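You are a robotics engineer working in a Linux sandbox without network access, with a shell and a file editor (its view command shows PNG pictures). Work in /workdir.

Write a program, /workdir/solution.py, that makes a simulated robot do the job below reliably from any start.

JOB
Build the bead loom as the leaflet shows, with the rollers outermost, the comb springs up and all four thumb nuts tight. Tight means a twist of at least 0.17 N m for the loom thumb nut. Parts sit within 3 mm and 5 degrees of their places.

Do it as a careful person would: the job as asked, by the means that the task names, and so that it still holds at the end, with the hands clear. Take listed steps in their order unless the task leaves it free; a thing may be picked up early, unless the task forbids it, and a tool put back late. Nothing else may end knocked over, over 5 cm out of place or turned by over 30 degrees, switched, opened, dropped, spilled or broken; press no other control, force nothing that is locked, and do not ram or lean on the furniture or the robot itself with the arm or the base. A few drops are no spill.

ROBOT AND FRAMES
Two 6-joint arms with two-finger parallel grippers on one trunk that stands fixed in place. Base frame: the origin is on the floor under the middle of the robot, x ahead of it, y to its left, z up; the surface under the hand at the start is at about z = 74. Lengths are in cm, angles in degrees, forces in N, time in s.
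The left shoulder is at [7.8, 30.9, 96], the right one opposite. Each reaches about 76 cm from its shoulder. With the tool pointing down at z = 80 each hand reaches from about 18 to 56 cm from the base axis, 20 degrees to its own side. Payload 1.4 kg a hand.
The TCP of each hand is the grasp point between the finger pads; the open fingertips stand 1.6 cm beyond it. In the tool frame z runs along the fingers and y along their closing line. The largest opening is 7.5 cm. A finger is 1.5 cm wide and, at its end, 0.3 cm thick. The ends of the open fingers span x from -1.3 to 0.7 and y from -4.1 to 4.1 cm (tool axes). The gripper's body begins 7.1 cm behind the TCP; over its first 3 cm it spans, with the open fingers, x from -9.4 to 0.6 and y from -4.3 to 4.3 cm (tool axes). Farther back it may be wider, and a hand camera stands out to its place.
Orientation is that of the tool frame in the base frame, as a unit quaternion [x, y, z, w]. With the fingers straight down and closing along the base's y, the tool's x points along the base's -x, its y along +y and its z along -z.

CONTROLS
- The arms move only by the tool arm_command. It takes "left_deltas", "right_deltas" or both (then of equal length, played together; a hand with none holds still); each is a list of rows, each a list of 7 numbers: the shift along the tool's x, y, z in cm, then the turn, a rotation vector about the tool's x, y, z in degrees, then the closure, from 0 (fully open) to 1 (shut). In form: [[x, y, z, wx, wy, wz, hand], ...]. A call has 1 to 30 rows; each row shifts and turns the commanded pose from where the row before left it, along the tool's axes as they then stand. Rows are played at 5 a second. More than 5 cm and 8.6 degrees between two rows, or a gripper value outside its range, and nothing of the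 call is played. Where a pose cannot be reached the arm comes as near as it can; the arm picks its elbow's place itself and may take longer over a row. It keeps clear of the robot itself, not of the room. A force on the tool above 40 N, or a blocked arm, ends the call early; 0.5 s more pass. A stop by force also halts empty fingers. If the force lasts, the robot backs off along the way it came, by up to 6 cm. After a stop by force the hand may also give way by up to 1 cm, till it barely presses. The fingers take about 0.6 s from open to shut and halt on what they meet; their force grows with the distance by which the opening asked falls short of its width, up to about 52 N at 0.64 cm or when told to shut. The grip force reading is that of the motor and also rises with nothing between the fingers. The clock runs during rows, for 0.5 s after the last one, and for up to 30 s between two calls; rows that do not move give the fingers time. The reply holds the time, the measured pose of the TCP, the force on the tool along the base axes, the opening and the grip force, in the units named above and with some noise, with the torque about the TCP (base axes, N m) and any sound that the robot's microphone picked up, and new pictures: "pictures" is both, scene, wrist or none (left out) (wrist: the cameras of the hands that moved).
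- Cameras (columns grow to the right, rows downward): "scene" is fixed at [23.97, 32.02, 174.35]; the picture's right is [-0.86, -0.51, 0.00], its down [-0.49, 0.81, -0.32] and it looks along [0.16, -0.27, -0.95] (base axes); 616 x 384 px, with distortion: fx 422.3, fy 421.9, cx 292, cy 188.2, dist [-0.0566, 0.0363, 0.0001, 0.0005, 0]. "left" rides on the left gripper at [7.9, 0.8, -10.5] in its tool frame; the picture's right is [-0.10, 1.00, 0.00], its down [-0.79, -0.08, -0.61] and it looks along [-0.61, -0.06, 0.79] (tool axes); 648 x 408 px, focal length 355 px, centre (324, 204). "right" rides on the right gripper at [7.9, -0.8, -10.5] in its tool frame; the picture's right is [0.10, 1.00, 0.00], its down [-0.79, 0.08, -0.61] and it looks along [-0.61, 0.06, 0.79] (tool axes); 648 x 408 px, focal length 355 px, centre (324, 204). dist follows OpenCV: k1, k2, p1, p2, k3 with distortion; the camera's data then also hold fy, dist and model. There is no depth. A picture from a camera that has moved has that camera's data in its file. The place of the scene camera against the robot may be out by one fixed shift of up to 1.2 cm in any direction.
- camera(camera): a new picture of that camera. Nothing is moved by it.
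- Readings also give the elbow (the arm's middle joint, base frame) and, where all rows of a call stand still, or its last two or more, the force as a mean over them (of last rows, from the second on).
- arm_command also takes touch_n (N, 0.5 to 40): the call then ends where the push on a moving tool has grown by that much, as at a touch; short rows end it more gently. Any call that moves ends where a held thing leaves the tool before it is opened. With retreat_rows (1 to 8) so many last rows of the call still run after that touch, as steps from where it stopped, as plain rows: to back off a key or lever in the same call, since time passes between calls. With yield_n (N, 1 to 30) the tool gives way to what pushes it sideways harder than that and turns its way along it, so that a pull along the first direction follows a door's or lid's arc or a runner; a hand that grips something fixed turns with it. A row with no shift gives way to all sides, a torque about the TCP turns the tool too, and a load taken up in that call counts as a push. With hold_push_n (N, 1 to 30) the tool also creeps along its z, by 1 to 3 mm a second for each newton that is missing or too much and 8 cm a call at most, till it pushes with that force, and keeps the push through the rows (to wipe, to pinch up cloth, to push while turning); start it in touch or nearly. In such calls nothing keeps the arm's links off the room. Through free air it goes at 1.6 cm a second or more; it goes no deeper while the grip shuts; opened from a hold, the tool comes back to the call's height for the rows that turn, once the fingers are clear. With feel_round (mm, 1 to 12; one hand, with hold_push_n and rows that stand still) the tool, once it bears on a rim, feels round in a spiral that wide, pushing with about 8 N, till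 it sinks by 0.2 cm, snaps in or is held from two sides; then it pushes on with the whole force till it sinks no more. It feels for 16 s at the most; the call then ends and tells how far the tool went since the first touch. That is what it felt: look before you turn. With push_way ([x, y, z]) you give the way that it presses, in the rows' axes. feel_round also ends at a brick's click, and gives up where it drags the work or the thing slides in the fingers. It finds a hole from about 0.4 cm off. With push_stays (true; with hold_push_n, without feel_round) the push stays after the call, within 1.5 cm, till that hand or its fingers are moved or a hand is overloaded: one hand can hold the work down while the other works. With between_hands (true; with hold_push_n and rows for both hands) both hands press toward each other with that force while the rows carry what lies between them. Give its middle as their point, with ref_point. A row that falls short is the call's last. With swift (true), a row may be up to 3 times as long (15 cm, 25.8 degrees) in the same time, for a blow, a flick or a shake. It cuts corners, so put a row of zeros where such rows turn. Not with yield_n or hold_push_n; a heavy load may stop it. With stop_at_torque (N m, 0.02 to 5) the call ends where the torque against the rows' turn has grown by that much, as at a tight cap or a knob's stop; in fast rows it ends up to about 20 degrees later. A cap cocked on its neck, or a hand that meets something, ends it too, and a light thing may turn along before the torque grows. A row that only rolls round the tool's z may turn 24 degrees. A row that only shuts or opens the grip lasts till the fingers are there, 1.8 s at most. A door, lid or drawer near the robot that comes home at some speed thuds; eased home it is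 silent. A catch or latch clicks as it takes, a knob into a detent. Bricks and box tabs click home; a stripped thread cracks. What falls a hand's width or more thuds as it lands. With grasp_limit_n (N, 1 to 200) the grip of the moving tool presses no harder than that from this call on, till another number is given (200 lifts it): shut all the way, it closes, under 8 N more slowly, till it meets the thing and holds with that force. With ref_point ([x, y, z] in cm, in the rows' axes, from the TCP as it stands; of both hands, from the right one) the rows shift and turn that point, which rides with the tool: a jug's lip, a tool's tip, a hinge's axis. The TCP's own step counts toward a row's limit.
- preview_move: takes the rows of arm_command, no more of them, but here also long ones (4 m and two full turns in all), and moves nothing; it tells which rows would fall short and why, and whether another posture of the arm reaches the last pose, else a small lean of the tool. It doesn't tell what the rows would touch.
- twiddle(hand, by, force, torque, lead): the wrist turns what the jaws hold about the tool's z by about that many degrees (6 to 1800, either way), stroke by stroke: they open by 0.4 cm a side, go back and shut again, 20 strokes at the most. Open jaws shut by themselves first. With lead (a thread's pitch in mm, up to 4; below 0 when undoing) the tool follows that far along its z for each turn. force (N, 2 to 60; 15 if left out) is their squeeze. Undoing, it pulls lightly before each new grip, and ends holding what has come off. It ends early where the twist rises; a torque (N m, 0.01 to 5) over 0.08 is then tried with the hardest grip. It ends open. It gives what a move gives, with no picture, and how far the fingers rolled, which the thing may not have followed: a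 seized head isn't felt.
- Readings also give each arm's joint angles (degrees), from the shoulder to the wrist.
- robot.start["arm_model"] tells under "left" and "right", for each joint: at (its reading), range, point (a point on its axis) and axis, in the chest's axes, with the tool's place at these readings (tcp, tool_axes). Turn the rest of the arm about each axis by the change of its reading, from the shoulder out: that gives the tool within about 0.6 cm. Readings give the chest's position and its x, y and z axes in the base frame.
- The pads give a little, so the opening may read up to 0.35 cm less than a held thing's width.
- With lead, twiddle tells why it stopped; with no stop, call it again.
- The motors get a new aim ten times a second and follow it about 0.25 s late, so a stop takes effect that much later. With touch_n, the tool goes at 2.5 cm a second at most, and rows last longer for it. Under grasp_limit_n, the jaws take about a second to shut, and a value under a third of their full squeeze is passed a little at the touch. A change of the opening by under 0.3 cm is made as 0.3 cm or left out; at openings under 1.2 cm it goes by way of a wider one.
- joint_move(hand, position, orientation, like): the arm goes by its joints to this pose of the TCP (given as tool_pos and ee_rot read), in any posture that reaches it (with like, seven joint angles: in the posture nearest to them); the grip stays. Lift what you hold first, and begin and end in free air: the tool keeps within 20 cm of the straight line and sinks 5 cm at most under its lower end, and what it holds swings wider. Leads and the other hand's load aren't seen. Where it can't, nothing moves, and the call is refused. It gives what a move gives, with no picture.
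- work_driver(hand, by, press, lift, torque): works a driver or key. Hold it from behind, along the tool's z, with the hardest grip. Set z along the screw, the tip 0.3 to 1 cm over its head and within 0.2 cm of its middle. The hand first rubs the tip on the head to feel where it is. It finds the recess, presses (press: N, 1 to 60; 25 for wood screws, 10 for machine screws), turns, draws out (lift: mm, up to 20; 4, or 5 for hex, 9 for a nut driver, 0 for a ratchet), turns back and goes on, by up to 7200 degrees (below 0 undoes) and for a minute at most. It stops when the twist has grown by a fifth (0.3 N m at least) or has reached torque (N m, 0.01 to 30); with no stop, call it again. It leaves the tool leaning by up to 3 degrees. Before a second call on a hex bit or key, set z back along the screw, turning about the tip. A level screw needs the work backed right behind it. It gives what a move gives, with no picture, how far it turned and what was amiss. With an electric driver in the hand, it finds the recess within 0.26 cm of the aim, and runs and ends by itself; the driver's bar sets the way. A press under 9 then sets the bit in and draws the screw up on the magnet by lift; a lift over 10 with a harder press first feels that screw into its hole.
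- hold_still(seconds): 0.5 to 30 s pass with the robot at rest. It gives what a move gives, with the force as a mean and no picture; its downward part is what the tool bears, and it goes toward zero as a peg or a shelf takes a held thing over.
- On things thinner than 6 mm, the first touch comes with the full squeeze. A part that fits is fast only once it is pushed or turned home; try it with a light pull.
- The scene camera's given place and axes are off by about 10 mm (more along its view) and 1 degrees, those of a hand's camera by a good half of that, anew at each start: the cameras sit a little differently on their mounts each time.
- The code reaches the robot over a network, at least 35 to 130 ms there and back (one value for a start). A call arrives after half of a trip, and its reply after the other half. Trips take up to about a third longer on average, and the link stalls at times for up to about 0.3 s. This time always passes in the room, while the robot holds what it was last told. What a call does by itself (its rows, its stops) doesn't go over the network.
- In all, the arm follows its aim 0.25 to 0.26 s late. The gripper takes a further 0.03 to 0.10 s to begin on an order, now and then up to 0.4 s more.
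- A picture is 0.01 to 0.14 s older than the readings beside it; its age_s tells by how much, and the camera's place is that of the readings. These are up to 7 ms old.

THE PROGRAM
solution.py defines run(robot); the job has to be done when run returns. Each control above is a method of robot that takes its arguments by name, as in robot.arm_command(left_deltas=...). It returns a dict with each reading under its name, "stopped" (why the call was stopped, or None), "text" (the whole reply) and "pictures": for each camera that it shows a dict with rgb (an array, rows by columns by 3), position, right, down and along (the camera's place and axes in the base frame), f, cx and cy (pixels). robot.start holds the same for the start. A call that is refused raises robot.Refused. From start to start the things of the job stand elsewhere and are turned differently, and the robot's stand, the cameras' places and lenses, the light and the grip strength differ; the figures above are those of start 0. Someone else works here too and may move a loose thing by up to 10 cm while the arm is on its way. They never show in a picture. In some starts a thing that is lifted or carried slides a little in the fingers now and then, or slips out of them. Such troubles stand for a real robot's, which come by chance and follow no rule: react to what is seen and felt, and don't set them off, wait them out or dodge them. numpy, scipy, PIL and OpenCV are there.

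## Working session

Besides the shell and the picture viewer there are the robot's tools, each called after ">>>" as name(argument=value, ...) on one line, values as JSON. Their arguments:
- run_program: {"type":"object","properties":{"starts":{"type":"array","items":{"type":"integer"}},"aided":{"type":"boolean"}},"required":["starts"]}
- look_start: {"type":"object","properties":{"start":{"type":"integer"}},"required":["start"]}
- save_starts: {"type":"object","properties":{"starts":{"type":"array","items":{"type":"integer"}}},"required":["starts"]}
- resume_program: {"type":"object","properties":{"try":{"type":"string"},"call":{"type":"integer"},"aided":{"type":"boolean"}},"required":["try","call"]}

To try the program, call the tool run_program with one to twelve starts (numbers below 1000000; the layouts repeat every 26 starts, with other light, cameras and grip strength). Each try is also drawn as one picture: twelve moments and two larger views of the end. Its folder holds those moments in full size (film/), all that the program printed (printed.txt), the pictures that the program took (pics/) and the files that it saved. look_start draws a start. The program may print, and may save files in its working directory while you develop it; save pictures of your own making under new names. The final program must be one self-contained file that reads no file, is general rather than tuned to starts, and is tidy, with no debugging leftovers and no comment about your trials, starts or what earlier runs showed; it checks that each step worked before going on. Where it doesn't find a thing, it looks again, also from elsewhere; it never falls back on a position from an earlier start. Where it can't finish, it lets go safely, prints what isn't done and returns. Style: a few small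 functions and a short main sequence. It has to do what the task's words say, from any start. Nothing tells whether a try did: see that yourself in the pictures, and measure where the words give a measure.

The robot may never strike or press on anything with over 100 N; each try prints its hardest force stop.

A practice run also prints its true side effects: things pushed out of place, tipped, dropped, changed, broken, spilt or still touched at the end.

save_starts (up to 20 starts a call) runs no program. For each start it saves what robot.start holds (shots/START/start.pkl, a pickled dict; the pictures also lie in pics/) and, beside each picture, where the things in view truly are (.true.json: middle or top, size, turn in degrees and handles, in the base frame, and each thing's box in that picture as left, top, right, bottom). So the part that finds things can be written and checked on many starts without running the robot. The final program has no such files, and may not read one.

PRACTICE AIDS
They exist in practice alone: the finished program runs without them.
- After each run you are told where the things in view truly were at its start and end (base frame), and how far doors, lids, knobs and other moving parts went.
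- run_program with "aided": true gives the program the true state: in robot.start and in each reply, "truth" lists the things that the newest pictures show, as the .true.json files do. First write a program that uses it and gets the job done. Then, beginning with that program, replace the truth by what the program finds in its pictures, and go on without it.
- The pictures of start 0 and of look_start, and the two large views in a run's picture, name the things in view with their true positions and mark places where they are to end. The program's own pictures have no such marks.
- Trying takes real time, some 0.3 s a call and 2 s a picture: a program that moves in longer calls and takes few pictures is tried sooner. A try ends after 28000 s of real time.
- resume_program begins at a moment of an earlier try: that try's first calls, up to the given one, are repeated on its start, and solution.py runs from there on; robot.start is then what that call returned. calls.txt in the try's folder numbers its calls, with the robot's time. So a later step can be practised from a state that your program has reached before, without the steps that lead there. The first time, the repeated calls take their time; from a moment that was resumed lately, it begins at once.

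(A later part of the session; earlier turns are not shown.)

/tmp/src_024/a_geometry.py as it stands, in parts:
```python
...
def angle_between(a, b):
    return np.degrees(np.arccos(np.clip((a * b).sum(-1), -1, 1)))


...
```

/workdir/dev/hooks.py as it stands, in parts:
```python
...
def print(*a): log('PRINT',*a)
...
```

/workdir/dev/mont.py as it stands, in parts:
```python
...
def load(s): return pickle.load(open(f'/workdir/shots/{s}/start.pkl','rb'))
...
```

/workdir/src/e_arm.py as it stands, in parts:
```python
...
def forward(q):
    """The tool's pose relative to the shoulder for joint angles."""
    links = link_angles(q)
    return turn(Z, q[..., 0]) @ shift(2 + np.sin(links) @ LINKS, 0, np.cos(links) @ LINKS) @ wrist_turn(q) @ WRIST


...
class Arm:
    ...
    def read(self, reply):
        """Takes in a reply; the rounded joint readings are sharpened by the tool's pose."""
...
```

```bash
cd /workdir; cat dev/lg.sh; ls dev; W=150 bash dev/lg.sh 025_start63 71 260 | head -150
```

```text
# lg.sh run from to [filter]
awk -v a=$2 -v b=$3 '{n=substr($1,2)+0; if(n>=a&&n<=b)print}' /workdir/runs/$1/log.txt | grep -v "stops so far: [0-9]*'\]" | grep -E "${4:-.}" | sed -E 's/ +/ /g; s/\[ /[/g; s/ \]/]/g; s/^\[([0-9]+) [0-9]+s\]/\1/; s/([ [-])0\./\1./g' | cut -c1-${W:-150}
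arm1.py
bd.py
build.py
bund.py
bund2.py
cal1.pkl
cal1.py
cal2.py
cal3.py
cal4.py
cal5.py
cmp1.py
dims.py
dry.py
dryall.sh
fing1.py
fing2.py
geo1.pkl
geo1.py
geo2.py
grid.py
hooks.py
inhand.py
kickfit.py
kin.py
lagplot.py
lay.py
lg.sh
lib.py
lib0.py
low.py
m1.py
m10.py
m2.py
m3.py
m4.py
m5.py
m6.py
m7.py
m8.py
m9.py
map.py
mock.py
mont.py
nh.py
nl.sh
nutfit.py
nutov.py
pf.py
pl.py
plot.py
pp.py
ps2.py
ps3.py
pst.py
replay.py
simset.py
sj.py
sl.py
sst.py
stiff.py
sub.py
surv.py
sv.py
tab.py
tau.py
tk.py
tr.sh
tw.py
vis0.py
71 v29 CHEEK n150 e0.95 c1.00 at [37.52 32.95 76.05] d [-.07 -.09 .01] [.13 .14 .19]
71 v29 CHEEK n151 e0.80 c0.93 at [37.5 32.95 76.06] d [-.01 . .01] [.02 .08 -.21]
71 proof .21
71 v29 CHEEK n130 e0.94 c0.99 at [42.94 33.45 76.06] d [-.09 -.09 -.01] [.13 .03 .03]
71 v29 CHEEK n129 e0.82 c0.97 at [42.94 33.45 76.05] d [. . -.] [.08 .05 -.03]
71 proof .21
71 v29 CHEEK n123 e0.93 c0.99 at [48.41 33.95 76.01] d [-.09 -.09 -.01] [.19 .08 .97]
71 v29 CHEEK n123 e0.82 c0.98 at [48.4 33.96 76.01] d [-.01 .01 .] [.12 .02 .72]
71 proof .19
71 v29 CHEEK n113 e0.81 c0.96 at [53.8 34.38 75.99] d [-.11 -.15 -.01] [-.02 . -.25]
71 v29 CHEEK n115 e0.65 c0.78 at [53.81 34.38 75.98] d [.01 . -.] [-.01 .01 .12]
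71 proof .24
71 base [47.57 5.42 74. . . 1.29] rack [45.76 33.79 74.03 -.01 . -84.77] tray [42.95 -26.67 74. -. -. 1.45]
71 roller None [42.95 -23.96 75.94] [126.32 1.7 -126.7]
71 roller None [42.74 -18.62 75.96] [126.52 1.47 -126.72]
71 comb bar None [51.51 -38.3 75.14] [-.09 .1 40.98]
71 comb bar None [60.52 -27.74 75.14] [-.11 -.05 -136.82]
71 cap None [59.62 10.47 74.68] [-.18 -.17 -67.83]
71 thumb nut None [58.24 -20.17 74.69] [-. . -82.76]
71 thumb nut None [62.58 -16.98 74.7] [-.03 . -114.05]
71 cap None [62.17 1.08 74.7] [-.19 -.11 -127.37]
71 cap None [62.27 -7.01 74.68] [-.11 .12 58.77]
71 cap None [59.55 25.31 74.69] [.09 .08 174.41]
71 cheek None [37.53 32.94 78.56] [-.05 .36 -84.68]
71 cheek None [42.94 33.44 78.57] [.25 -.06 95.02]
71 cheek None [48.42 33.94 78.52] [.1 .29 -84.12]
71 cheek None [53.8 34.38 78.5] [-.02 -. -85.58]
71 thumb nut None [36.1 -38.61 74.7] [.01 -.01 -79.47]
71 thumb nut None [32.24 -11.54 74.69] [-.01 -.01 -30.65]
71 CHECKPOINT ready real 231 cpu 21
71 PLAN_NEXT
71 plan cheek left seat 0 cost 4.0 w 6.8 pick [37.19 32.9 80.06] [.49 .05 -.87] put z [.5 .01 -.87]
71 TAKE
74 v30 CHEEK n143 e0.89 c1.00 at [37.56 33. 75.99] d [.04 .05 -.06] [.13 .17 .75]
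74 v30 CHEEK n145 e0.75 c0.97 at [37.56 33. 75.98] d [-. . -.01] [.02 .12 -.23]
74 proof .30
76 v31 CHEEK n143 e0.89 c1.00 at [37.56 33.01 75.98] d [. .01 -.01] [.03 .1 -.02]
76 v31 CHEEK n145 e0.74 c0.98 at [37.55 33.01 75.98] d [-.01 -. -.] [-.02 .06 -.17]
76 proof .39
78 settle in 2 miss [.03 .11 -.57 .02 .1 .03]
80 settle in 0 miss [.11 .05 -.06 .23 -.46 .01]
84 v32 CHEEK n149 e0.81 c1.00 at [37.52 32.95 78.5] d [.03 -. -.01] [.09 .05 .03]
84 v32 CHEEK n149 e0.82 c1.00 at [37.52 32.95 78.5] d [.03 -. -.02] [.11 .17 .06]
84 v32 CHEEK n149 e0.82 c1.00 at [37.52 32.95 78.5] d [.03 . -.02] [.16 .2 .18]
84 taken F [.3 -.5 -.1] gap 6.73 lag [.14 -.38 -.23 -.64 .45 .48]
84 CHECKPOINT taken real 263 cpu 23
84 PUT
87 v33 CHEEK n149 e0.87 c0.99 at [51.57 -6.95 78.96] d [-. -. -.] [-.07 . -.01]
87 v33 FRAME n64 e1.00 c1.00 at [47.64 5.34 74.13] d [.07 -.08 .13] [-.03 -.01 .06]
89 v34 CHEEK n149 e0.87 c0.99 at [52.4 -7.24 78.67] d [. . -.] [-.03 -.02 -.02]
89 v34 FRAME n74 e1.00 c1.00 at [47.65 5.34 74.09] d [.01 . .09] [-.02 -.01 .02]
97 settle in 8 miss [.16 .04 -.42 -.03 -1.38 .19]
99 v35 CHEEK n149 e0.81 c0.99 at [52.23 -7.07 77.93] d [.01 -. -.] [-.02 -.01 .]
99 v35 CHEEK n149 e0.84 c0.99 at [52.25 -7.08 77.92] d [.03 -.01 -.01] [-.05 -.08 -.03]
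99 v35 CHEEK n149 e0.84 c0.99 at [52.26 -7.08 77.92] d [.04 -.01 -.01] [-.06 -.29 -.08]
99 v35 CHEEK n149 e0.83 c0.99 at [52.27 -7.08 77.92] d [.05 -.01 -.01] [-.1 -.3 -.2]
99 v35 FRAME n51 e1.00 c1.00 at [47.73 5.36 74.1] d [.08 .01 .1] [.04 -.01 .02]
107 settle in 8 miss [. -.08 .01 -.37 -1.13 -.04]
108 v36 CHEEK n149 e0.85 c1.00 at [52.54 -6.95 77.71] d [. . .] [-. -.02 -.02]
108 v36 FRAME n51 e1.00 c1.00 at [47.8 5.36 74.09] d [.07 .01 .09] [-.01 -.02 .1]
111 settle in 3 miss [-.01 -.05 -.54 .03 -.03 .]
113 v37 CHEEK n149 e0.90 c1.00 at [52.8 -7.09 78.3] d [-. . -.] [. . -.03]
113 v37 FRAME n74 e0.97 c1.00 at [47.75 5.34 74.1] d [-.04 -.03 .1] [-.01 -.04 -.08]
121 settle in 8 miss [.1 .03 -.43 .29 -.88 .1]
122 v38 CHEEK n149 e0.83 c1.00 at [52.55 -7.04 77.98] d [-. -. -.] [-. .01 -.01]
122 v38 CHEEK n149 e0.84 c1.00 at [52.55 -7.04 77.98] d [. -. -.] [-.02 .04 -.06]
122 v38 CHEEK n149 e0.83 c1.00 at [52.55 -7.04 77.98] d [. -. -.] [-.04 .13 -.11]
122 v38 CHEEK n150 e0.82 c1.00 at [52.55 -7.04 77.98] d [.01 -. -.01] [-.1 .17 -.25]
122 v38 FRAME n50 e1.00 c1.00 at [47.81 5.36 74.07] d [.06 .02 .07] [-.01 -.02 .1]
130 settle in 8 miss [.18 -.12 -.1 .67 .6 .08]
132 v39 CHEEK n149 e0.89 c1.00 at [52.49 -6.86 77.87] d [. . .] [-.01 -. -.01]
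132 v39 FRAME n53 e1.00 c1.00 at [47.77 5.29 74.] d [-.04 -.07 -.] [.02 .02 -.09]
135 settle in 3 miss [.05 -. -.19 .89 -.11 .39]
136 v40 CHEEK n149 e0.87 c1.00 at [52.56 -7.17 77.85] d [. . .] [.04 -.01 -.02]
136 v40 FRAME n50 e1.00 c1.00 at [47.79 5.29 74.03] d [.02 . .03] [. -.01 .]
137 settle in 1 miss [.02 -.06 -.19 .68 .13 .24]
138 v41 CHEEK n149 e0.86 c1.00 at [52.62 -6.99 77.84] d [. . -.] [.01 -. -.02]
138 v41 FRAME n50 e1.00 c1.00 at [47.84 5.35 74.04] d [.05 .06 .04] [.05 -. .03]
138 LOWER off [-.03 .04 1.61] [-.67 -.12 -.3]
138 rest h 1.61 xy [-.03 .04] [-.67 -.12 -.3] F [1.3 -1.8 1.3]
139 sink h 1.48 xy [-.07 .] [-.71 -.11 -.23] F [-2.3 1.9 2.9]
140 bear h 1.46 xy [-.04 -.04] [-.76 -.23 -.16] F [-3.8 3.2 2.7]
141 bear h 1.26 xy [-.21 -.21] [-.6 .29 -.43] F [-3.9 3.6 9.7]
142 bear h 1.25 xy [-.15 -.16] [-.57 .23 -.33] F [-2.1 .8 9.4]
144 v42 CHEEK n149 e0.83 c1.00 at [52.68 -6.98 77.79] d [. -. -.] [. -. -.02]
144 v42 CHEEK n149 e0.83 c1.00 at [52.68 -6.98 77.79] d [. -. -.] [-. -. -.05]
144 v42 CHEEK n149 e0.83 c1.00 at [52.68 -6.98 77.79] d [.01 -. -.] [-.01 .01 -.09]
144 v42 CHEEK n149 e0.82 c1.00 at [52.68 -6.98 77.79] d [. -. -.] [-.03 . -.16]
144 v42 FRAME n50 e1.00 c1.00 at [47.83 5.37 73.98] d [-.01 .02 -.02] [.02 .02 .07]
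144 rest h 1.62 xy [.02 .03] [-.46 -.02 -.26] F [-2.4 2.9 -.7]
146 v43 CHEEK n149 e0.85 c1.00 at [52.63 -7.01 77.93] d [-. -. .] [-.01 . -.01]
146 v43 FRAME n61 e1.00 c1.00 at [47.8 5.33 74.04] d [-.03 -.04 .04] [.06 -.02 -.17]
154 settle in 8 miss [-.14 -.08 -.38 .81 .55 -.04]
155 v44 CHEEK n149 e0.87 c0.99 at [52.88 -7.09 78.06] d [. . -.] [. -.01 -.01]
155 v44 FRAME n63 e0.98 c1.00 at [47.77 5.39 74.04] d [-.03 .06 .04] [.05 -.02 -.05]
156 settle in 1 miss [-.01 . -.33 .78 .21 .04]
158 v45 CHEEK n149 e0.87 c1.00 at [52.79 -7.02 78.02] d [. . -.] [.01 -.01 -.03]
158 v45 FRAME n62 e0.98 c1.00 at [47.75 5.43 74.05] d [-.01 .04 .05] [.01 -. .09]
158 settle in 0 miss [-.03 .01 -.33 .74 .25 .13]
158 LOWER off [.23 -.07 1.78] [-.74 -.25 -.13]
158 rest h 1.78 xy [.23 -.07] [-.74 -.25 -.13] F [-1.6 2.2 .]
159 sink h 1.46 xy [.21 -.17] [-.69 -.15 -.14] F [-4.2 3.3 1.]
160 bear h 1.49 xy [.23 -.37] [-.81 -.33 -.23] F [. .1 3.9]
161 bear h 1.27 xy [.11 -.39] [-.78 -.05 -.29] F [.5 -.8 8.8]
162 bear h 1.23 xy [.09 -.37] [-.7 .01 -.29] F [-1.8 2.9 8.8]
164 v46 CHEEK n149 e0.87 c0.99 at [52.82 -7.15 77.83] d [. -. .] [-.01 -.01 -.01]
164 v46 FRAME n63 e0.98 c1.00 at [47.72 5.35 74.07] d [-.03 -.09 .07] [-.02 . .03]
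164 rest h 1.55 xy [.3 -.11] [-.67 -.27 -.15] F [-.7 1.8 -.3]
166 v47 CHEEK n149 e0.86 c1.00 at [52.85 -7.17 77.9] d [. . -.] [. -.01 -.01]
166 v47 FRAME n63 e0.97 c1.00 at [47.7 5.34 74.08] d [-.02 -. .08] [-.01 -.01 .01]
174 settle in 8 miss [.17 -.05 -.4 1.62 .21 .12]
175 v48 CHEEK n149 e0.82 c1.00 at [52.14 -6.98 77.98] d [. -. -.] [-.03 -.02 .]
175 v48 CHEEK n149 e0.85 c1.00 at [52.15 -6.98 77.98] d [.02 -. -.01] [-.06 -.08 -.]
175 v48 CHEEK n149 e0.86 c1.00 at [52.16 -6.98 77.98] d [.02 -. -.] [-.07 -.34 -.01]
175 v48 CHEEK n150 e0.86 c1.00 at [52.16 -6.98 77.98] d [.03 -. -.] [-.1 -.34 -.08]
175 v48 FRAME n52 e1.00 c1.00 at [47.72 5.28 74.06] d [.02 -.06 .06] [-.03 -.01 .02]
183 settle in 8 miss [.02 -.14 -.08 1.69 .29 .03]
185 v49 CHEEK n149 e0.83 c1.00 at [52.35 -7.01 77.77] d [-.01 . -.] [. .03 -.01]
185 v49 CHEEK n149 e0.84 c1.00 at [52.34 -7.01 77.78] d [-.02 . .] [. .15 -.03]
185 v49 CHEEK n150 e0.83 c1.00 at [52.33 -7.01 77.77] d [-.03 -. -.] [-.02 .55 -.07]
185 v49 CHEEK n150 e0.83 c1.00 at [52.33 -7.01 77.77] d [-.03 -. -.] [-.03 .58 -.13]
185 v49 FRAME n50 e1.00 c1.00 at [47.77 5.36 74.03] d [.05 .08 .03] [.04 -.01 .02]
193 settle in 8 miss [-.15 -.04 -.25 1.56 .68 .04]
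194 v50 CHEEK n149 e0.85 c1.00 at [52.64 -6.99 77.91] d [. . .] [. -.01 -.01]
194 v50 CHEEK n149 e0.85 c1.00 at [52.64 -6.99 77.91] d [.01 . .] [-. -. -.03]
194 v50 CHEEK n150 e0.83 c1.00 at [52.64 -6.99 77.91] d [.01 . .] [-.01 -.01 -.06]
194 v50 CHEEK n150 e0.83 c1.00 at [52.65 -6.99 77.91] d [.01 . -.] [-.05 .02 -.18]
194 v50 FRAME n57 e1.00 c1.00 at [47.8 5.4 74.08] d [.03 .04 .08] [.07 -.03 -.06]
202 settle in 8 miss [.21 -.14 -.66 1.36 .33 .09]
204 v51 CHEEK n150 e0.90 c1.00 at [52.41 -6.91 78.33] d [. . .] [. -.01 -.04]
204 v51 FRAME n63 e0.98 c1.00 at [47.75 5.33 74.01] d [-.05 -.07 .01] [.05 -.01 -.11]
212 settle in 8 miss [.01 .02 -.35 1.44 .51 .22]
213 v52 CHEEK n150 e0.86 c1.00 at [52.52 -7.06 78.] d [. -. -.] [-.01 -.01 -.02]
213 v52 FRAME n62 e1.00 c1.00 at [47.72 5.3 74.02] d [-.04 -.04 .02] [.03 -. -.03]
221 settle in 8 miss [-. .22 -.63 .64 1.33 .18]
223 v53 CHEEK n150 e0.85 c1.00 at [52.92 -7.31 78.57] d [. . .] [-.01 -.01 .]
223 v53 CHEEK n150 e0.86 c1.00 at [52.92 -7.31 78.57] d [. . .] [-.01 -.06 .01]
223 v53 CHEEK n149 e0.89 c1.00 at [52.92 -7.31 78.57] d [.01 . .01] [. -.23 .02]
223 v53 CHEEK n149 e0.89 c1.00 at [52.92 -7.31 78.57] d [. . .01] [. -.23 .05]
223 v53 FRAME n77 e1.00 c1.00 at [47.72 5.46 74.14] d [. .16 .14] [-.04 -.04 .22]
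225 settle in 2 miss [-.01 -.05 -.39 -.19 .91 .03]
226 v54 CHEEK n150 e0.90 c1.00 at [52.47 -6.92 78.13] d [-. -. -.] [-.01 . -.03]
226 v54 FRAME n62 e1.00 c1.00 at [47.75 5.37 74.12] d [.03 -.09 .12] [-. -.03 -.07]
226 LOWER off [-.09 .1 1.81] [.19 -.84 .02]
226 rest h 1.81 xy [-.09 .1] [.19 -.84 .02] F [1.5 -2.5 -1.1]
227 sink h 1.38 xy [-.22 .19] [.47 -.5 -.01] F [-1.5 1.4 2.5]
228 bear h 1.39 xy [-.09 .15] [.35 -.71 .17] F [2.8 -2.1 8.7]
229 bear h 1.18 xy [-.24 .05] [.35 -.48 -.05] F [.7 -2.3 13.]
230 bear h 1.14 xy [-.29 .01] [.37 -.46 -.12] F [-.9 -.2 11.6]
232 v55 CHEEK n150 e0.84 c1.00 at [52.41 -6.86 77.81] d [-.01 . -.] [.02 .06 -.01]
```

```bash
cd /workdir; cat dev/pp.py; python3 dev/pp.py 025_start63 88 137 | cut -c1-170
```

```text
import pickle,sys,numpy as np
np.set_printoptions(precision=1,suppress=True,linewidth=200)
P=pickle.load(open('/workdir/runs/%s/plays.pkl'%sys.argv[1],'rb'))
for p in P:
    if int(sys.argv[2])<=p[0]<=int(sys.argv[3]):
        r=p[9]; n=p[1]; print(p[0],p[8],len(p[4]),'t%.1f'%p[6],'cmd',p[4][-1],'mot',p[5],'tcp',r[n+'_tool_pos'],'F',p[7],'gap',r[n+'_finger_gap'],(r['stopped'] or '')[:20])
        if len(sys.argv)>4: print(p[4])
88 follow 6 t216.7 cmd [-41.3  62.9  46.8  42.6  20.1  40.1] mot [-41.6  61.4  47.5  44.3  18.8  39.3] tcp [51.27, -6.55, 83.39] F [-2.9, 2.6, -0.8] gap 6.73 
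89 rest 2 t217.7 cmd [-41.6  61.   47.3  43.8  19.3  39.7] mot [-41.7  61.4  47.3  44.4  18.8  39.3] tcp [51.23, -6.66, 83.47] F [-1.8, 0.9, -0.9] gap 6.73 
90 pulse 2 t218.8 cmd [-41.7  61.5  47.1  43.5  19.6  39.7] mot [-41.6  62.   47.1  43.4  19.3  39.3] tcp [51.63, -6.7, 83.18] F [-2.6, 2.2, -1.3] gap 6.73 
91 pulse 2 t220.3 cmd [-41.4  61.7  46.9  43.3  19.3  39.7] mot [-41.5  62.9  45.7  44.6  18.5  39.3] tcp [51.5, -6.79, 82.89] F [-2.3, 1.2, -0.9] gap 6.73 
92 pulse 2 t221.3 cmd [-41.5  62.4  45.5  44.4  19.2  39.7] mot [-41.5  62.9  45.6  45.   18.9  39.3] tcp [51.45, -6.61, 82.87] F [-0.3, 0.6, -0.4] gap 6.73 
93 pulse 2 t222.4 cmd [-41.5  62.5  45.4  44.6  19.3  39.7] mot [-41.5  63.   45.8  45.3  18.9  39.3] tcp [51.3, -6.46, 82.66] F [3.5, -2.5, 1.1] gap 6.73 
94 pulse 2 t223.4 cmd [-41.5  62.4  45.6  44.6  19.4  39.8] mot [-41.6  62.8  43.5  45.   18.9  39.3] tcp [52.08, -7.29, 84.24] F [-1.2, 1.9, -0.2] gap 6.73 
95 sink 4 t224.8 cmd [-41.6  66.   43.3  44.5  19.4  39.7] mot [-41.8  65.3  42.1  44.8  18.9  39.3] tcp [52.08, -7.46, 82.56] F [-4.8, 4.1, 0.5] gap 6.73 
96 pulse 2 t225.7 cmd [-41.7  64.4  42.4  45.   19.6  39.7] mot [-41.6  65.1  41.9  46.3  19.2  39.3] tcp [51.91, -6.95, 82.67] F [-0.3, 0.3, -0.9] gap 6.73 
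97 pulse 2 t226.8 cmd [-41.3  64.2  42.2  46.3  19.2  39.7] mot [-41.4  63.9  43.4  47.1  18.2  39.3] tcp [51.36, -6.62, 82.94] F [-1.1, 1.1, -0.7] gap 6.73 
99 rest 2 t228.5 cmd [-41.3  63.6  43.3  46.8  18.7  39.8] mot [-41.5  63.9  43.7  47.2  18.2  39.3] tcp [51.17, -6.52, 82.7] F [-2.2, 1.5, -1.0] gap 6.73 
100 pulse 2 t230.1 cmd [-41.4  63.4  43.5  46.2  19.1  39.7] mot [-41.6  63.9  43.4  46.6  19.1  39.3] tcp [51.58, -6.69, 83.06] F [2.0, -1.9, -0.9] gap 6.73 
101 pulse 2 t231.1 cmd [-41.5  63.5  43.1  46.2  19.6  39.7] mot [-41.7  64.1  43.5  46.8  19.1  39.4] tcp [51.37, -6.64, 82.69] F [1.5, -0.2, -1.0] gap 6.73 
102 pulse 2 t232.0 cmd [-41.7  63.6  43.3  46.2  19.8  39.8] mot [-41.7  63.5  43.5  46.8  19.5  39.4] tcp [51.55, -6.62, 83.33] F [0.5, -0.1, -0.6] gap 6.73 
103 pulse 2 t233.1 cmd [-41.6  63.4  43.3  46.2  19.8  39.8] mot [-41.6  64.4  43.1  46.7  19.3  39.3] tcp [51.58, -6.61, 82.68] F [1.6, -0.6, 1.1] gap 6.73 
104 pulse 2 t234.2 cmd [-41.5  63.8  42.8  46.4  19.6  39.7] mot [-41.5  63.9  43.4  46.7  19.   39.3] tcp [51.58, -6.55, 82.97] F [-1.2, 0.9, -0.6] gap 6.73 
105 pulse 2 t235.2 cmd [-41.3  63.5  43.2  46.2  19.2  39.7] mot [-41.4  63.8  43.6  46.6  18.3  39.3] tcp [51.46, -6.69, 82.98] F [-3.0, 3.6, -1.5] gap 6.73 
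106 pulse 2 t236.2 cmd [-41.4  63.4  43.4  46.   19.1  39.6] mot [-41.4  63.9  43.1  46.6  18.8  39.3] tcp [51.67, -6.67, 83.12] F [-0.4, -0.1, 0.0] gap 6.73 
107 pulse 2 t237.1 cmd [-41.3  63.6  42.9  46.3  19.1  39.7] mot [-41.4  64.   44.1  46.4  18.7  39.3] tcp [51.43, -6.43, 82.52] F [2.3, -2.9, 0.4] gap 6.73 
108 rest 2 t238.1 cmd [-41.3  63.6  43.9  45.8  19.2  39.7] mot [-41.4  63.6  45.   45.7  18.7  39.3] tcp [51.39, -6.4, 82.48] F [-0.5, 0.2, 0.1] gap 6.73 
109 pulse 2 t239.2 cmd [-41.3  62.9  44.8  44.9  19.2  39.7] mot [-41.4  63.1  45.1  45.6  18.7  39.3] tcp [51.47, -6.53, 82.94] F [1.7, -1.5, -1.2] gap 6.73 
110 pulse 2 t240.2 cmd [-41.4  62.7  44.9  44.9  19.3  39.8] mot [-41.5  63.   45.8  44.6  18.8  39.3] tcp [51.54, -6.63, 82.74] F [-1.5, 0.8, -0.2] gap 6.73 
111 pulse 2 t241.2 cmd [-41.4  62.5  45.6  44.2  19.4  39.7] mot [-41.5  62.6  45.8  44.8  19.1  39.3] tcp [51.56, -6.54, 83.08] F [-1.8, 2.5, -0.1] gap 6.73 
113 rest 2 t242.9 cmd [-41.3  62.3  45.5  44.3  19.6  39.8] mot [-41.4  62.7  45.6  45.   19.1  39.4] tcp [51.61, -6.53, 83.11] F [1.1, -0.7, -0.7] gap 6.73 
114 pulse 2 t244.1 cmd [-41.4  62.4  45.4  44.5  19.4  39.8] mot [-41.4  62.7  45.2  45.2  18.8  39.3] tcp [51.66, -6.61, 83.35] F [-1.6, 0.5, -0.8] gap 6.73 
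115 pulse 2 t245.1 cmd [-41.2  62.5  45.   44.8  19.   39.7] mot [-41.3  63.   45.5  45.8  18.4  39.4] tcp [51.33, -6.36, 82.78] F [-2.3, 0.8, -0.8] gap 6.73 
116 pulse 2 t246.1 cmd [-41.3  62.5  45.3  44.8  18.9  39.8] mot [-41.3  63.   45.   45.3  18.4  39.4] tcp [51.66, -6.61, 83.09] F [1.3, -1.0, 0.2] gap 6.73 
117 pulse 2 t247.0 cmd [-41.2  62.7  44.8  44.9  18.7  39.8] mot [-41.3  63.   45.3  45.5  18.1  39.4] tcp [51.44, -6.54, 82.89] F [-2.0, 2.3, -1.7] gap 6.73 
118 pulse 2 t248.0 cmd [-41.2  62.6  45.1  44.8  18.8  39.8] mot [-41.4  63.1  45.1  45.3  18.2  39.4] tcp [51.47, -6.68, 82.95] F [-0.1, 0.5, -0.7] gap 6.73 
119 pulse 2 t248.9 cmd [-41.4  62.7  44.9  44.9  19.   39.8] mot [-41.4  63.1  45.2  45.6  18.8  39.3] tcp [51.46, -6.49, 82.91] F [-1.8, 1.9, -0.6] gap 6.73 
120 pulse 2 t249.9 cmd [-41.4  62.7  45.   44.9  19.3  39.8] mot [-41.4  63.1  44.9  45.2  18.8  39.5] tcp [51.71, -6.63, 83.06] F [0.5, -0.2, -0.7] gap 6.73 
121 pulse 2 t250.8 cmd [-41.2  62.8  44.7  44.9  18.9  39.8] mot [-41.4  63.2  44.8  45.8  18.3  39.4] tcp [51.47, -6.58, 82.98] F [3.8, -2.7, 0.3] gap 6.73 
122 rest 2 t251.8 cmd [-41.3  62.8  44.6  45.3  18.8  39.8] mot [-41.3  63.1  45.4  45.5  18.3  39.4] tcp [51.39, -6.51, 82.78] F [-0.1, 0.5, -1.3] gap 6.73 
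123 pulse 2 t253.3 cmd [-41.2  62.6  45.2  44.7  19.   39.8] mot [-41.4  62.5  46.2  44.5  18.5  39.4] tcp [51.47, -6.6, 82.95] F [1.2, -0.1, -0.5] gap 6.73 
124 pulse 2 t254.2 cmd [-41.4  62.2  46.1  43.9  19.3  39.8] mot [-41.4  62.6  46.8  44.1  18.9  39.4] tcp [51.5, -6.46, 82.63] F [2.6, -3.7, 2.1] gap 6.73 
125 pulse 2 t255.2 cmd [-41.3  62.   46.6  43.5  19.3  39.8] mot [-41.4  61.9  48.   43.5  18.8  39.4] tcp [51.36, -6.43, 82.73] F [2.0, -2.6, 0.7] gap 6.73 
126 pulse 2 t256.2 cmd [-41.4  61.4  47.8  42.7  19.4  39.8] mot [-41.5  61.3  49.3  42.4  18.8  39.4] tcp [51.33, -6.41, 82.66] F [2.7, -3.3, 2.9] gap 6.73 
127 pulse 2 t257.1 cmd [-41.4  60.8  49.1  41.6  19.4  39.8] mot [-41.4  61.   50.1  41.8  18.8  39.4] tcp [51.34, -6.32, 82.65] F [2.0, -1.9, -0.3] gap 6.73 
128 pulse 2 t258.1 cmd [-41.2  60.4  49.9  41.   19.1  39.8] mot [-41.4  60.4  51.4  40.8  18.5  39.3] tcp [51.28, -6.37, 82.65] F [-0.4, 0.7, -2.0] gap 6.73 
129 pulse 2 t259.0 cmd [-41.3  59.8  51.2  39.9  19.2  39.7] mot [-41.5  60.1  51.9  40.4  19.   39.3] tcp [51.28, -6.31, 82.69] F [3.8, -3.4, 1.8] gap 6.73 
130 pulse 2 t260.0 cmd [-41.4  59.8  51.3  39.9  19.6  39.7] mot [-41.5  60.   52.2  40.2  19.   39.3] tcp [51.23, -6.31, 82.64] F [-1.0, 1.3, -0.4] gap 6.73 
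132 rest 2 t261.7 cmd [-41.3  59.6  52.   39.6  19.6  39.8] mot [-41.4  59.9  52.2  40.2  19.   39.3] tcp [51.27, -6.25, 82.69] F [-3.0, 2.8, -1.3] gap 6.73 
133 pulse 2 t262.9 cmd [-41.4  59.7  51.5  39.7  19.3  39.7] mot [-41.4  60.3  50.9  40.2  18.8  39.3] tcp [51.65, -6.61, 83.05] F [2.3, -2.0, -0.1] gap 6.73 
134 pulse 2 t263.8 cmd [-41.3  60.   50.7  40.1  19.1  39.7] mot [-41.3  60.5  50.1  40.4  18.3  39.3] tcp [51.81, -6.82, 83.3] F [-2.9, 3.1, -1.2] gap 6.73 
135 pulse 2 t265.2 cmd [-41.2  60.3  49.9  40.6  18.7  39.7] mot [-41.3  61.4  49.3  42.1  18.2  39.1] tcp [51.41, -6.49, 82.66] F [-0.8, 1.5, -0.7] gap 6.73 
136 rest 2 t266.1 cmd [-41.3  61.   49.   41.6  18.7  39.5] mot [-41.4  61.4  49.2  42.1  18.2  39. ] tcp [51.39, -6.55, 82.66] F [1.1, -0.1, -0.6] gap 6.73 
137 pulse 2 t267.3 cmd [-41.3  60.9  49.   41.6  18.9  39.6] mot [-41.4  61.3  49.5  41.9  18.6  39.2] tcp [51.42, -6.46, 82.69] F [2.8, -3.3, 2.7] gap 6.73 
```

```bash
cd /workdir; cat dev/hooks.py; cat dev/pst.py; cat dev/sst.py
```

```text
# ---- dev hooks
import pickle,time,traceback,os
np.set_printoptions(precision=2,suppress=True,linewidth=200)
LOG=open('log.txt','w'); T0=time.time(); CALLS=[0]; SIM=[0]; MAXCALLS=[2500]; VIEWS=[]
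import builtins
def log(*a): builtins.print('[%d %.0fs]'%(CALLS[0],SIM[0]),*a,file=LOG,flush=True)
def fmt(T): return '%s'%untwist(T)
NAMES={id(v):k for k,v in list(globals().items()) if isinstance(v,Shape)}
class Spy:
    def __init__(s,r): s.r=r; s.start=r.start; s.Refused=r.Refused; s.truth=r.start.get('truth')
    def __getattr__(s,n):
        def f(**k):
            try: d=getattr(s.r,n)(**k)
            except s.r.Refused as e: CALLS[0]+=1; log('REFUSED',n,e); raise
            if CALLS[0]>=MAXCALLS[0]: raise SystemError('call cap')
            CALLS[0]+=1; SIM[0]=d.get('time',SIM[0]); s.truth=d.get('truth') or s.truth
            t=d['text']; extra=[l for l in t.split("\n") if not l.startswith(("time:","left_","right_","chest","picture","stops so"))and l.strip() and "joints allow a turn" not in l]
            if d.get('stopped') or (extra and n!='camera'): log('TEXT',n,d.get('stopped'),extra)
            return d
        return f
_vinit=View.__init__
def vinit(s,picture,eye,hand,mat):
    _vinit(s,picture,eye,hand,mat); s.n=len(VIEWS); VIEWS.append(1)
    pickle.dump(dict(pic={k:(cv2.imencode('.png',v)[1] if k=='rgb' else v) for k,v in picture.items()},eye=eye,tool=hand[0][1],gap=2*abs((inv(hand[0][1])@hand[1][1])[1,3]),mat=mat),open('v%03d.pkl'%s.n,'wb'))
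View.__init__=vinit
MATCHES=[]
_locate=View.locate
def locate(s,shape,colour,guess,spread,bodies=(),axes=None):
    m=_locate(s,shape,colour,guess,spread,bodies,axes); MATCHES.append((s.n,NAMES.get(id(shape),'FRAME'),guess,m.pose,m.seen,m.edges,m.colour,spread))
    if traceback.extract_stack()[-2].name!='find_on_patch': log('  v%d'%s.n,NAMES.get(id(shape),'FRAME'),'n%d e%.2f c%.2f'%(m.seen,m.edges,m.colour),'at',spot(m.pose),'d',spot(m.pose)-spot(guess),untwist(m.pose@inv(guess))[3:])
    return m
View.locate=locate
_fop=find_on_patch
def find_on_patch(view,shape,colour,pixels,*a,**k):
    m=_fop(view,shape,colour,pixels,*a,**k); log('  v%d patch'%view.n,NAMES.get(id(shape)),len(pixels),'n%d e%.2f c%.2f'%(m.seen,m.edges,m.colour),fmt(m.pose)); return m
_settle=Arm.settle
def settle(s,*a,**k):
    c=CALLS[0]; r=_settle(s,*a,**k); log('  settle in %d'%r,'miss',s.misses(a[0],a[1])[0]); return r
Arm.settle=settle
def snapshot(b):
    return dict(calls=CALLS[0],arms=[{k:v for k,v in vars(a).items() if k not in('robot','reply','load')} for a in b.arms],loads=[b.parts.index(a.load) if a.load else None for a in b.arms],
        fixed={k:v for k,v in vars(b).items() if k not in('arms','parts','working','robot')},working=b.working and b.working.name,
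        parts=[(KINDS.index(p.kind),{k:v for k,v in vars(p).items() if k!='kind'}) for p in b.parts])
def checkpoint(b,tag=''):
    pickle.dump(snapshot(b),open('state%04d.pkl'%CALLS[0],'wb')); pickle.dump(MATCHES,open('matches.pkl','wb')); log('CHECKPOINT',tag,'real %.0f cpu %.0f'%(time.time()-T0,time.process_time()))
def restore(robot,S):
    b=Bench(robot); vars(b).update(S['fixed']); b.parts=[Part(KINDS[k],**v) for k,v in S['parts']]; CALLS[0]=S['calls']
    for a,v,l in zip(b.arms,S['arms'],S['loads']): vars(a).update(v); a.load=None if l is None else b.parts[l]
    b.working={a.name:a for a in b.arms}.get(S['working']); return b
def show(b):
    log('base',fmt(b.base),'rack',b.rack is not None and fmt(b.rack),'tray',b.tray is not None and fmt(b.tray))
    for p in b.parts: log('   ',p.kind.name,p.seat,carry(p.pose,p.kind.shape.centre)[0],untwist(p.pose)[3:])
PLAYS=[]
_play=Arm.play
def play(s,commands,closures=None,**o):
    c0,m0=s.command.copy(),s.motors.copy(); r=_play(s,commands,closures,**o); PLAYS.append((CALLS[0],s.name,c0,m0,np.array(commands),s.motors.copy(),s.reply['time'],s.reply[s.name+'_contact_force'],traceback.extract_stack()[-2].name,{k:v for k,v in s.reply.items() if k not in('pictures','text','truth')})); return r
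Arm.play=play
def rep(arm,tag,goal=None,foot=np.eye(4)):
    r=arm.reply; log('  ',tag,'F',np.array(r[arm.name+'_contact_force']),'gap',arm.gap,'lag',arm.command-arm.motors,
      *(() if goal is None else ('off',spot(arm.tool@arm.load.held@foot)-spot(goal@foot),untwist(arm.tool@arm.load.held@inv(goal))[3:])))
def traced(name,before=None,after=None):
    f=globals()[name]
    def g(*a,**k):
        log(name.upper(),*(before(*a) if before else ()))
        try: r=f(*a,**k)
        except Trouble as t: log('TROUBLE in',name,t); raise
        if after: after(r,*a)
        return r
    globals()[name]=g
traced('plan_next',None,lambda t,b,k:log('  plan',k.name,t.arm.name,'seat',t.seat,'cost %.1f'%t.cost,'w',t.width,'pick',spot(t.pick),t.pick[:3,2],'put z',(t.goal@inv(t.part.pose)@t.pick)[:3,2]))
traced('take',None,lambda r,b,t:(rep(t.arm,'taken'),checkpoint(b,'taken')))
traced('put',None,lambda r,b,t:checkpoint(b,'put'))
traced('lower',lambda arm,goal,*a:('off',spot(arm.tool@arm.load.held)-spot(goal),untwist(arm.tool@arm.load.held@inv(goal))[3:]))
for n in ('recover','set_down','let_go','plan_regrip'): traced(n)
_ho=height_over
def height_over(arm,goal):
    h=_ho(arm,goal)
    if height_over.last!=CALLS[0]: height_over.last=CALLS[0]; log('   ',PLAYS[-1][8],'h %.2f'%h,'xy',(spot(arm.tool@arm.load.held)-spot(goal))[:2],untwist(arm.tool@arm.load.held@inv(goal))[3:],'F',np.array(arm.reply[arm.name+'_contact_force']))
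    return h
height_over.last=0
TROUBLES=[0,4]
_rec=recover
def recover(b):
    TROUBLES[0]+=1; checkpoint(b,'trouble')
    if TROUBLES[0]>=TROUBLES[1]: raise SystemError('too many troubles')
    return _rec(b)
def print(*a): log('PRINT',*a)
_screw=Arm.screw
def screw(s,axis,turns,**o):
    t0=s.tool; r=_screw(s,axis,turns,**o); d=untwist(inv(shift(*axis))@s.tool@inv(t0)@shift(*axis)); P=s.reply
    log('  SCREW stop',r,'of %.0f'%turns[-1],'went',d,'T',np.array(P[s.name+'_wrist_torque']),'F',np.array(P[s.name+'_contact_force']),'gap',s.gap,'grip',P[s.name+'_grasp_force'],'lag',s.command-s.motors)
    return r
Arm.screw=screw
def nut_truth(robot,at):
    T=[t for t in (robot.truth['things'] if isinstance(robot.truth,dict) else robot.truth or []) if 'nut' in t['name']]
    return T and min(T,key=lambda t:norm(np.array(t['centre'])-at))
_lp=Bench.locate_part
def locate_part(b,view,part,*s):
    m=_lp(b,view,part,*s)
    if part.kind is NUTS and part.seat is not None:
        t=nut_truth(b.arms[0].robot,spot(part.pose)); log('  NUT',untwist(inv(b.base@NUTS.seats[part.seat])@part.pose)[:5],'truth',t and {k:v for k,v in t.items() if k not in('name','size','box')})
    if part.kind is CHEEKS: log('    proof %.2f'%part.proof)
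    return m
Bench.locate_part=locate_part
traced('start_thread',None,lambda r,b,a:log('  caught',r))
traced('is_fast',None,lambda r,b,a:log('  fast',r))
_ss=sight_seat
def sight_seat(b,arm,seat):
    g=_ss(b,arm,seat)
    if arm.load.kind is NUTS:
        miss=spot(arm.load.pose)-spot(g)-[0,0,STUD_TIP]; sg=unit(spot(g)-spot(arm.tool@arm.mount)); t=nut_truth(arm.robot,spot(g))
        log('  nutmiss',miss,'perp %.2f'%norm(np.cross(miss,sg)),'tilt',untwist(arm.load.pose@inv(g))[3:5],'truth',t and t['centre'])
    return g
traced('tighten',None,lambda r,b,n:checkpoint(b,'tight'))
traced('plan_stroke',None,lambda r,b,n:log('  stroke',r[0].name,'lean %.0f'%angle_between(r[1][0][:3,2],np.array([0,0,-1])),len(r[1]),r[0].angles_for(b.base@NUTS.seats[n.seat]@r[1][[0,-1]])))
exec(open('/workdir/dev/lib.py').read())
rows=[]
for f in sorted(sum([glob.glob('/workdir/runs/%s_*/plays.pkl'%r) for r in sys.argv[1:]],[])):
    P=pickle.load(open(f,'rb'))
    for p in P:
        if p[8]!='pulse': continue
        ang=lambda c,m:m-PLAY*np.clip((c-m+DROOP)/PLAY_LAG,-1,1)
        a0=ang(p[2],p[3]); C=p[4]; ch=(C[1]-(a0-DROOP)-PRELOAD)/.7; kick=C[0]-(a0-DROOP)
        rows.append((f,p[0],a0,ch,kick,ang(C[1],p[5])-a0))
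A,CH,K,D=(np.array([r[i] for r in rows]) for i in (2,3,4,5))
if __name__=='__main__':
  for lo,hi in((0,45),(45,55),(55,62),(62,70),(70,90)):
    s=(A[:,1]>=lo)&(A[:,1]<hi); print('j2',lo,hi,s.sum())
    for j in (1,2,3):
        out=[]
        for sg in(-1,1):
            m=s&(CH[:,j]*sg>.02); out.append('n%3d ask %.2f got %.2f sd %.2f'%(m.sum(),(CH[m,j]*sg).mean(),(D[m,j]*sg).mean(),(D[m,j]-CH[m,j]).std()))
        m=s&(abs(CH[:,j])<=.02); print('  j%d'%(j+1),*out,'| idle %.2f sd %.2f'%(D[m,j].mean(),D[m,j].std()),sep='  ')
  for r in rows:
    if '023_start10' in r[0] and 94<=r[1]<=108: print(r[1],'ask',r[3],'kick',r[4].round(1),'got',r[5])
exec(open('/workdir/dev/lib.py').read())
rows=[]
ang=lambda c,m:m-PLAY*np.clip((c-m+DROOP)/PLAY_LAG,-1,1)
for f in sorted(sum([glob.glob('/workdir/runs/%s_*/plays.pkl'%r) for r in sys.argv[1:]],[])):
    P=pickle.load(open(f,'rb'))
    for i,p in enumerate(P):
        if p[8] not in('sink','follow'): continue
        a0=ang(p[2],p[3]); C=p[4]
        if p[8]=='sink':
            ch=C[-1]-C[0]; 
            if abs(p[7][2])>6: continue
            rows.append((0,a0,ch,ang(C[-1],p[5])-a0))
        elif P[i-1][8] in('pulse','rest','sink') and len(C)<14 and i+1<len(P) and P[i+1][8] in ('pulse','set_gap'):
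            # glide: the goal is the last command less its lead
            rows.append((1,a0,C[-1]-p[5],ang(C[-1],p[5])-a0))
T,A,CH,D=(np.array([r[i] for r in rows]) for i in range(4))
for lo,hi in((0,45),(45,55),(55,62),(62,70),(70,90)):
    s=(A[:,1]>=lo)&(A[:,1]<hi)&(T==0); out=[]
    for sg in(-1,1):
        m=s&(CH[:,1]*sg>0); out.append('n%3d ask %.2f got %.2f sd %.2f j3 sd %.2f j4 sd %.2f'%(m.sum(),(CH[m,1]*sg).mean(),(D[m,1]*sg).mean(),(D[m,1]-CH[m,1]).std(),D[m,2].std(),D[m,3].std()))
    print(lo,*out,sep=' | ')
print('lag at the end of glides (over friction model)')
for lo,hi in((0,45),(45,55),(55,62),(62,70),(70,90)):
    s=(A[:,1]>=lo)&(A[:,1]<hi)&(T==1); out=[]
    for j in(1,2,3):
      for sg in(-1,1):
        m=s&(D[:,j]*sg>.25); e=(CH[m,j]+DROOP[j])*sg-friction(A[m])[:,j]; out.append('j%d%+d n%d %.2f sd %.2f'%(j+1,sg,m.sum(),e.mean(),e.std()))
    print(lo,*out,sep=' | ')
```

```bash
cd /workdir; cat > dev/ins.py <<'E'
exec(open('/workdir/dev/lib.py').read())
import re
rows=[]
for f in sorted(sum([glob.glob('/workdir/runs/%s_*/plays.pkl'%r) for r in sys.argv[1:]],[])):
    P=pickle.load(open(f,'rb')); L=open(f.replace('plays.pkl','log.txt')).read().split('\n'); plan=None; cur=None
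    for l in L:
        m=re.match(r'\[(\d+) \d+s\] (.*)',l)
        if not m: continue
        n,t=int(m[1]),m[2].strip()
        if t.startswith('plan '): plan=re.match(r'plan (.*) (left|right) seat (\S+) cost (\S+) w (\S+)',t)
        if t=='PUT': cur=[n,0]
        if t.startswith('LOWER') and cur: cur[1]+=1
        if cur and (t.startswith('LET_GO') or t.startswith('TROUBLE') or t.startswith('PRINT')):
            pp=[p for p in P if cur[0]<p[0]<=n and p[8] in('pulse','sink','bear')]
            if pp:
                q=np.median([p[5] for p in pp],0); lean=angle_between(forward(q)[:3,2],np.array([0,0,-1]))
                rows.append((plan[1],float(plan[5]),q,lean,n-cur[0],cur[1],t[:40] if not t.startswith('LET') else '',f.split('/')[3],cur[0],plan[2],plan[3],float(plan[4])))
            cur=None
if __name__=='__main__':
  for k in ('cheek','roller','comb bar','cap','thumb nut'):
    print(k)
    for lo,hi in((0,45),(45,52),(52,60),(60,70),(70,85),(85,105),(105,170)):
        R=[r for r in rows if r[0]==k and lo<=r[2][2]<hi]
        if R: print('  j3 %d-%d n%d calls med %d mean %d max %d lowers %.1f fails %d'%(lo,hi,len(R),np.median([r[4] for r in R]),np.mean([r[4] for r in R]),max(r[4] for r in R),np.mean([r[5] for r in R]),sum('not go' in r[6] for r in R)))
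  for r in rows:
    if r[4]>(130 if r[0]=='thumb nut' else 90): print(r[7],r[8],r[0],r[1],r[9],r[10],'cost',r[11],r[2].round(),'lean %.0f'%r[3],r[4],r[5],r[6][11:])
E
python3 dev/ins.py 023 024 025
```

```text
cheek
  j3 0-45 n10 calls med 38 mean 54 max 147 lowers 1.9 fails 1
  j3 45-52 n20 calls med 27 mean 53 max 379 lowers 1.4 fails 0
  j3 52-60 n10 calls med 27 mean 30 max 64 lowers 1.2 fails 0
  j3 60-70 n14 calls med 24 mean 29 max 69 lowers 1.2 fails 0
  j3 70-85 n18 calls med 25 mean 25 max 51 lowers 1.1 fails 0
  j3 85-105 n18 calls med 22 mean 24 max 55 lowers 1.1 fails 0
  j3 105-170 n13 calls med 25 mean 30 max 108 lowers 1.8 fails 1
roller
  j3 0-45 n2 calls med 53 mean 53 max 75 lowers 1.0 fails 0
  j3 45-52 n3 calls med 19 mean 18 max 21 lowers 1.0 fails 0
  j3 52-60 n5 calls med 19 mean 19 max 21 lowers 1.0 fails 0
  j3 60-70 n7 calls med 24 mean 23 max 28 lowers 1.0 fails 0
  j3 70-85 n7 calls med 19 mean 19 max 25 lowers 1.0 fails 0
  j3 85-105 n17 calls med 18 mean 19 max 23 lowers 1.0 fails 0
  j3 105-170 n8 calls med 17 mean 17 max 21 lowers 1.0 fails 0
comb bar
  j3 0-45 n3 calls med 96 mean 92 max 134 lowers 2.3 fails 0
  j3 45-52 n4 calls med 99 mean 100 max 148 lowers 4.0 fails 0
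  j3 52-60 n9 calls med 34 mean 32 max 42 lowers 2.0 fails 0
  j3 60-70 n17 calls med 27 mean 37 max 128 lowers 2.5 fails 0
  j3 70-85 n9 calls med 24 mean 26 max 40 lowers 2.2 fails 0
  j3 85-105 n4 calls med 26 mean 26 max 38 lowers 2.0 fails 0
  j3 105-170 n2 calls med 24 mean 24 max 28 lowers 2.0 fails 0
cap
  j3 0-45 n1 calls med 79 mean 79 max 79 lowers 3.0 fails 0
  j3 45-52 n1 calls med 26 mean 26 max 26 lowers 1.0 fails 0
  j3 52-60 n7 calls med 17 mean 23 max 57 lowers 1.3 fails 0
  j3 60-70 n10 calls med 16 mean 16 max 21 lowers 1.0 fails 0
  j3 70-85 n25 calls med 18 mean 20 max 55 lowers 1.1 fails 0
  j3 85-105 n27 calls med 19 mean 19 max 29 lowers 1.0 fails 0
  j3 105-170 n36 calls med 16 mean 16 max 25 lowers 1.0 fails 0
thumb nut
  j3 0-45 n1 calls med 35 mean 35 max 35 lowers 1.0 fails 0
  j3 45-52 n5 calls med 37 mean 42 max 81 lowers 1.0 fails 0
  j3 52-60 n13 calls med 23 mean 76 max 644 lowers 1.5 fails 1
  j3 60-70 n21 calls med 25 mean 27 max 64 lowers 1.0 fails 0
  j3 70-85 n14 calls med 24 mean 24 max 34 lowers 1.0 fails 0
  j3 85-105 n15 calls med 24 mean 25 max 32 lowers 1.0 fails 0
  j3 105-170 n8 calls med 25 mean 24 max 30 lowers 1.0 fails 0
024_start38 408 comb bar 1.2 right 1 cost 4.5 [ 55.  63.  43.  53. -21. -51.] lean 30 134 3 
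024_start41 339 comb bar 1.2 right 0 cost 0.7 [ 37.  53.  62.  59.   1. -36.] lean 6 128 4 
024_start45 163 cheek 6.8 left 0 cost 2.1 [-32.  65.  40.  59.   7.  33.] lean 18 112 2 
025_start63 84 cheek 6.8 left 0 cost 4.0 [-42.  60.  52.  40.  19.  40.] lean 33 379 7 
025_start63 520 cheek 1.4 left 2 cost 0.7 [-45.  59.  51.  57. -11. -42.] lean 17 152 3 
025_start63 689 cheek 1.4 left 3 cost 0.0 [-10.  29. 106.  42.   2. 101.] lean 3 108 8 put the cheek does not go int
025_start63 942 comb bar 1.2 right 0 cost 0.3 [ 32.  60.  47.  64.  -4. -33.] lean 9 148 4 
025_start69 305 comb bar 1.2 right 0 cost 1.8 [ 47.  62.  43.  64. -10. -43.] lean 14 96 2 
025_start72 154 cheek 1.4 left 0 cost 2.4 [-40.  64.  43.  62. -16. -49.] lean 20 147 8 put the cheek does not go int
025_start75 379 comb bar 1.2 right 0 cost 1.4 [ 32.  59.  51.  66.   1. -26.] lean 4 133 4 
025_start75 1044 thumb nut 2.4 right 0 cost 2.4 [25. 51. 59. 49. 21. 58.] lean 29 644 8 put the thumb nut does not go
```

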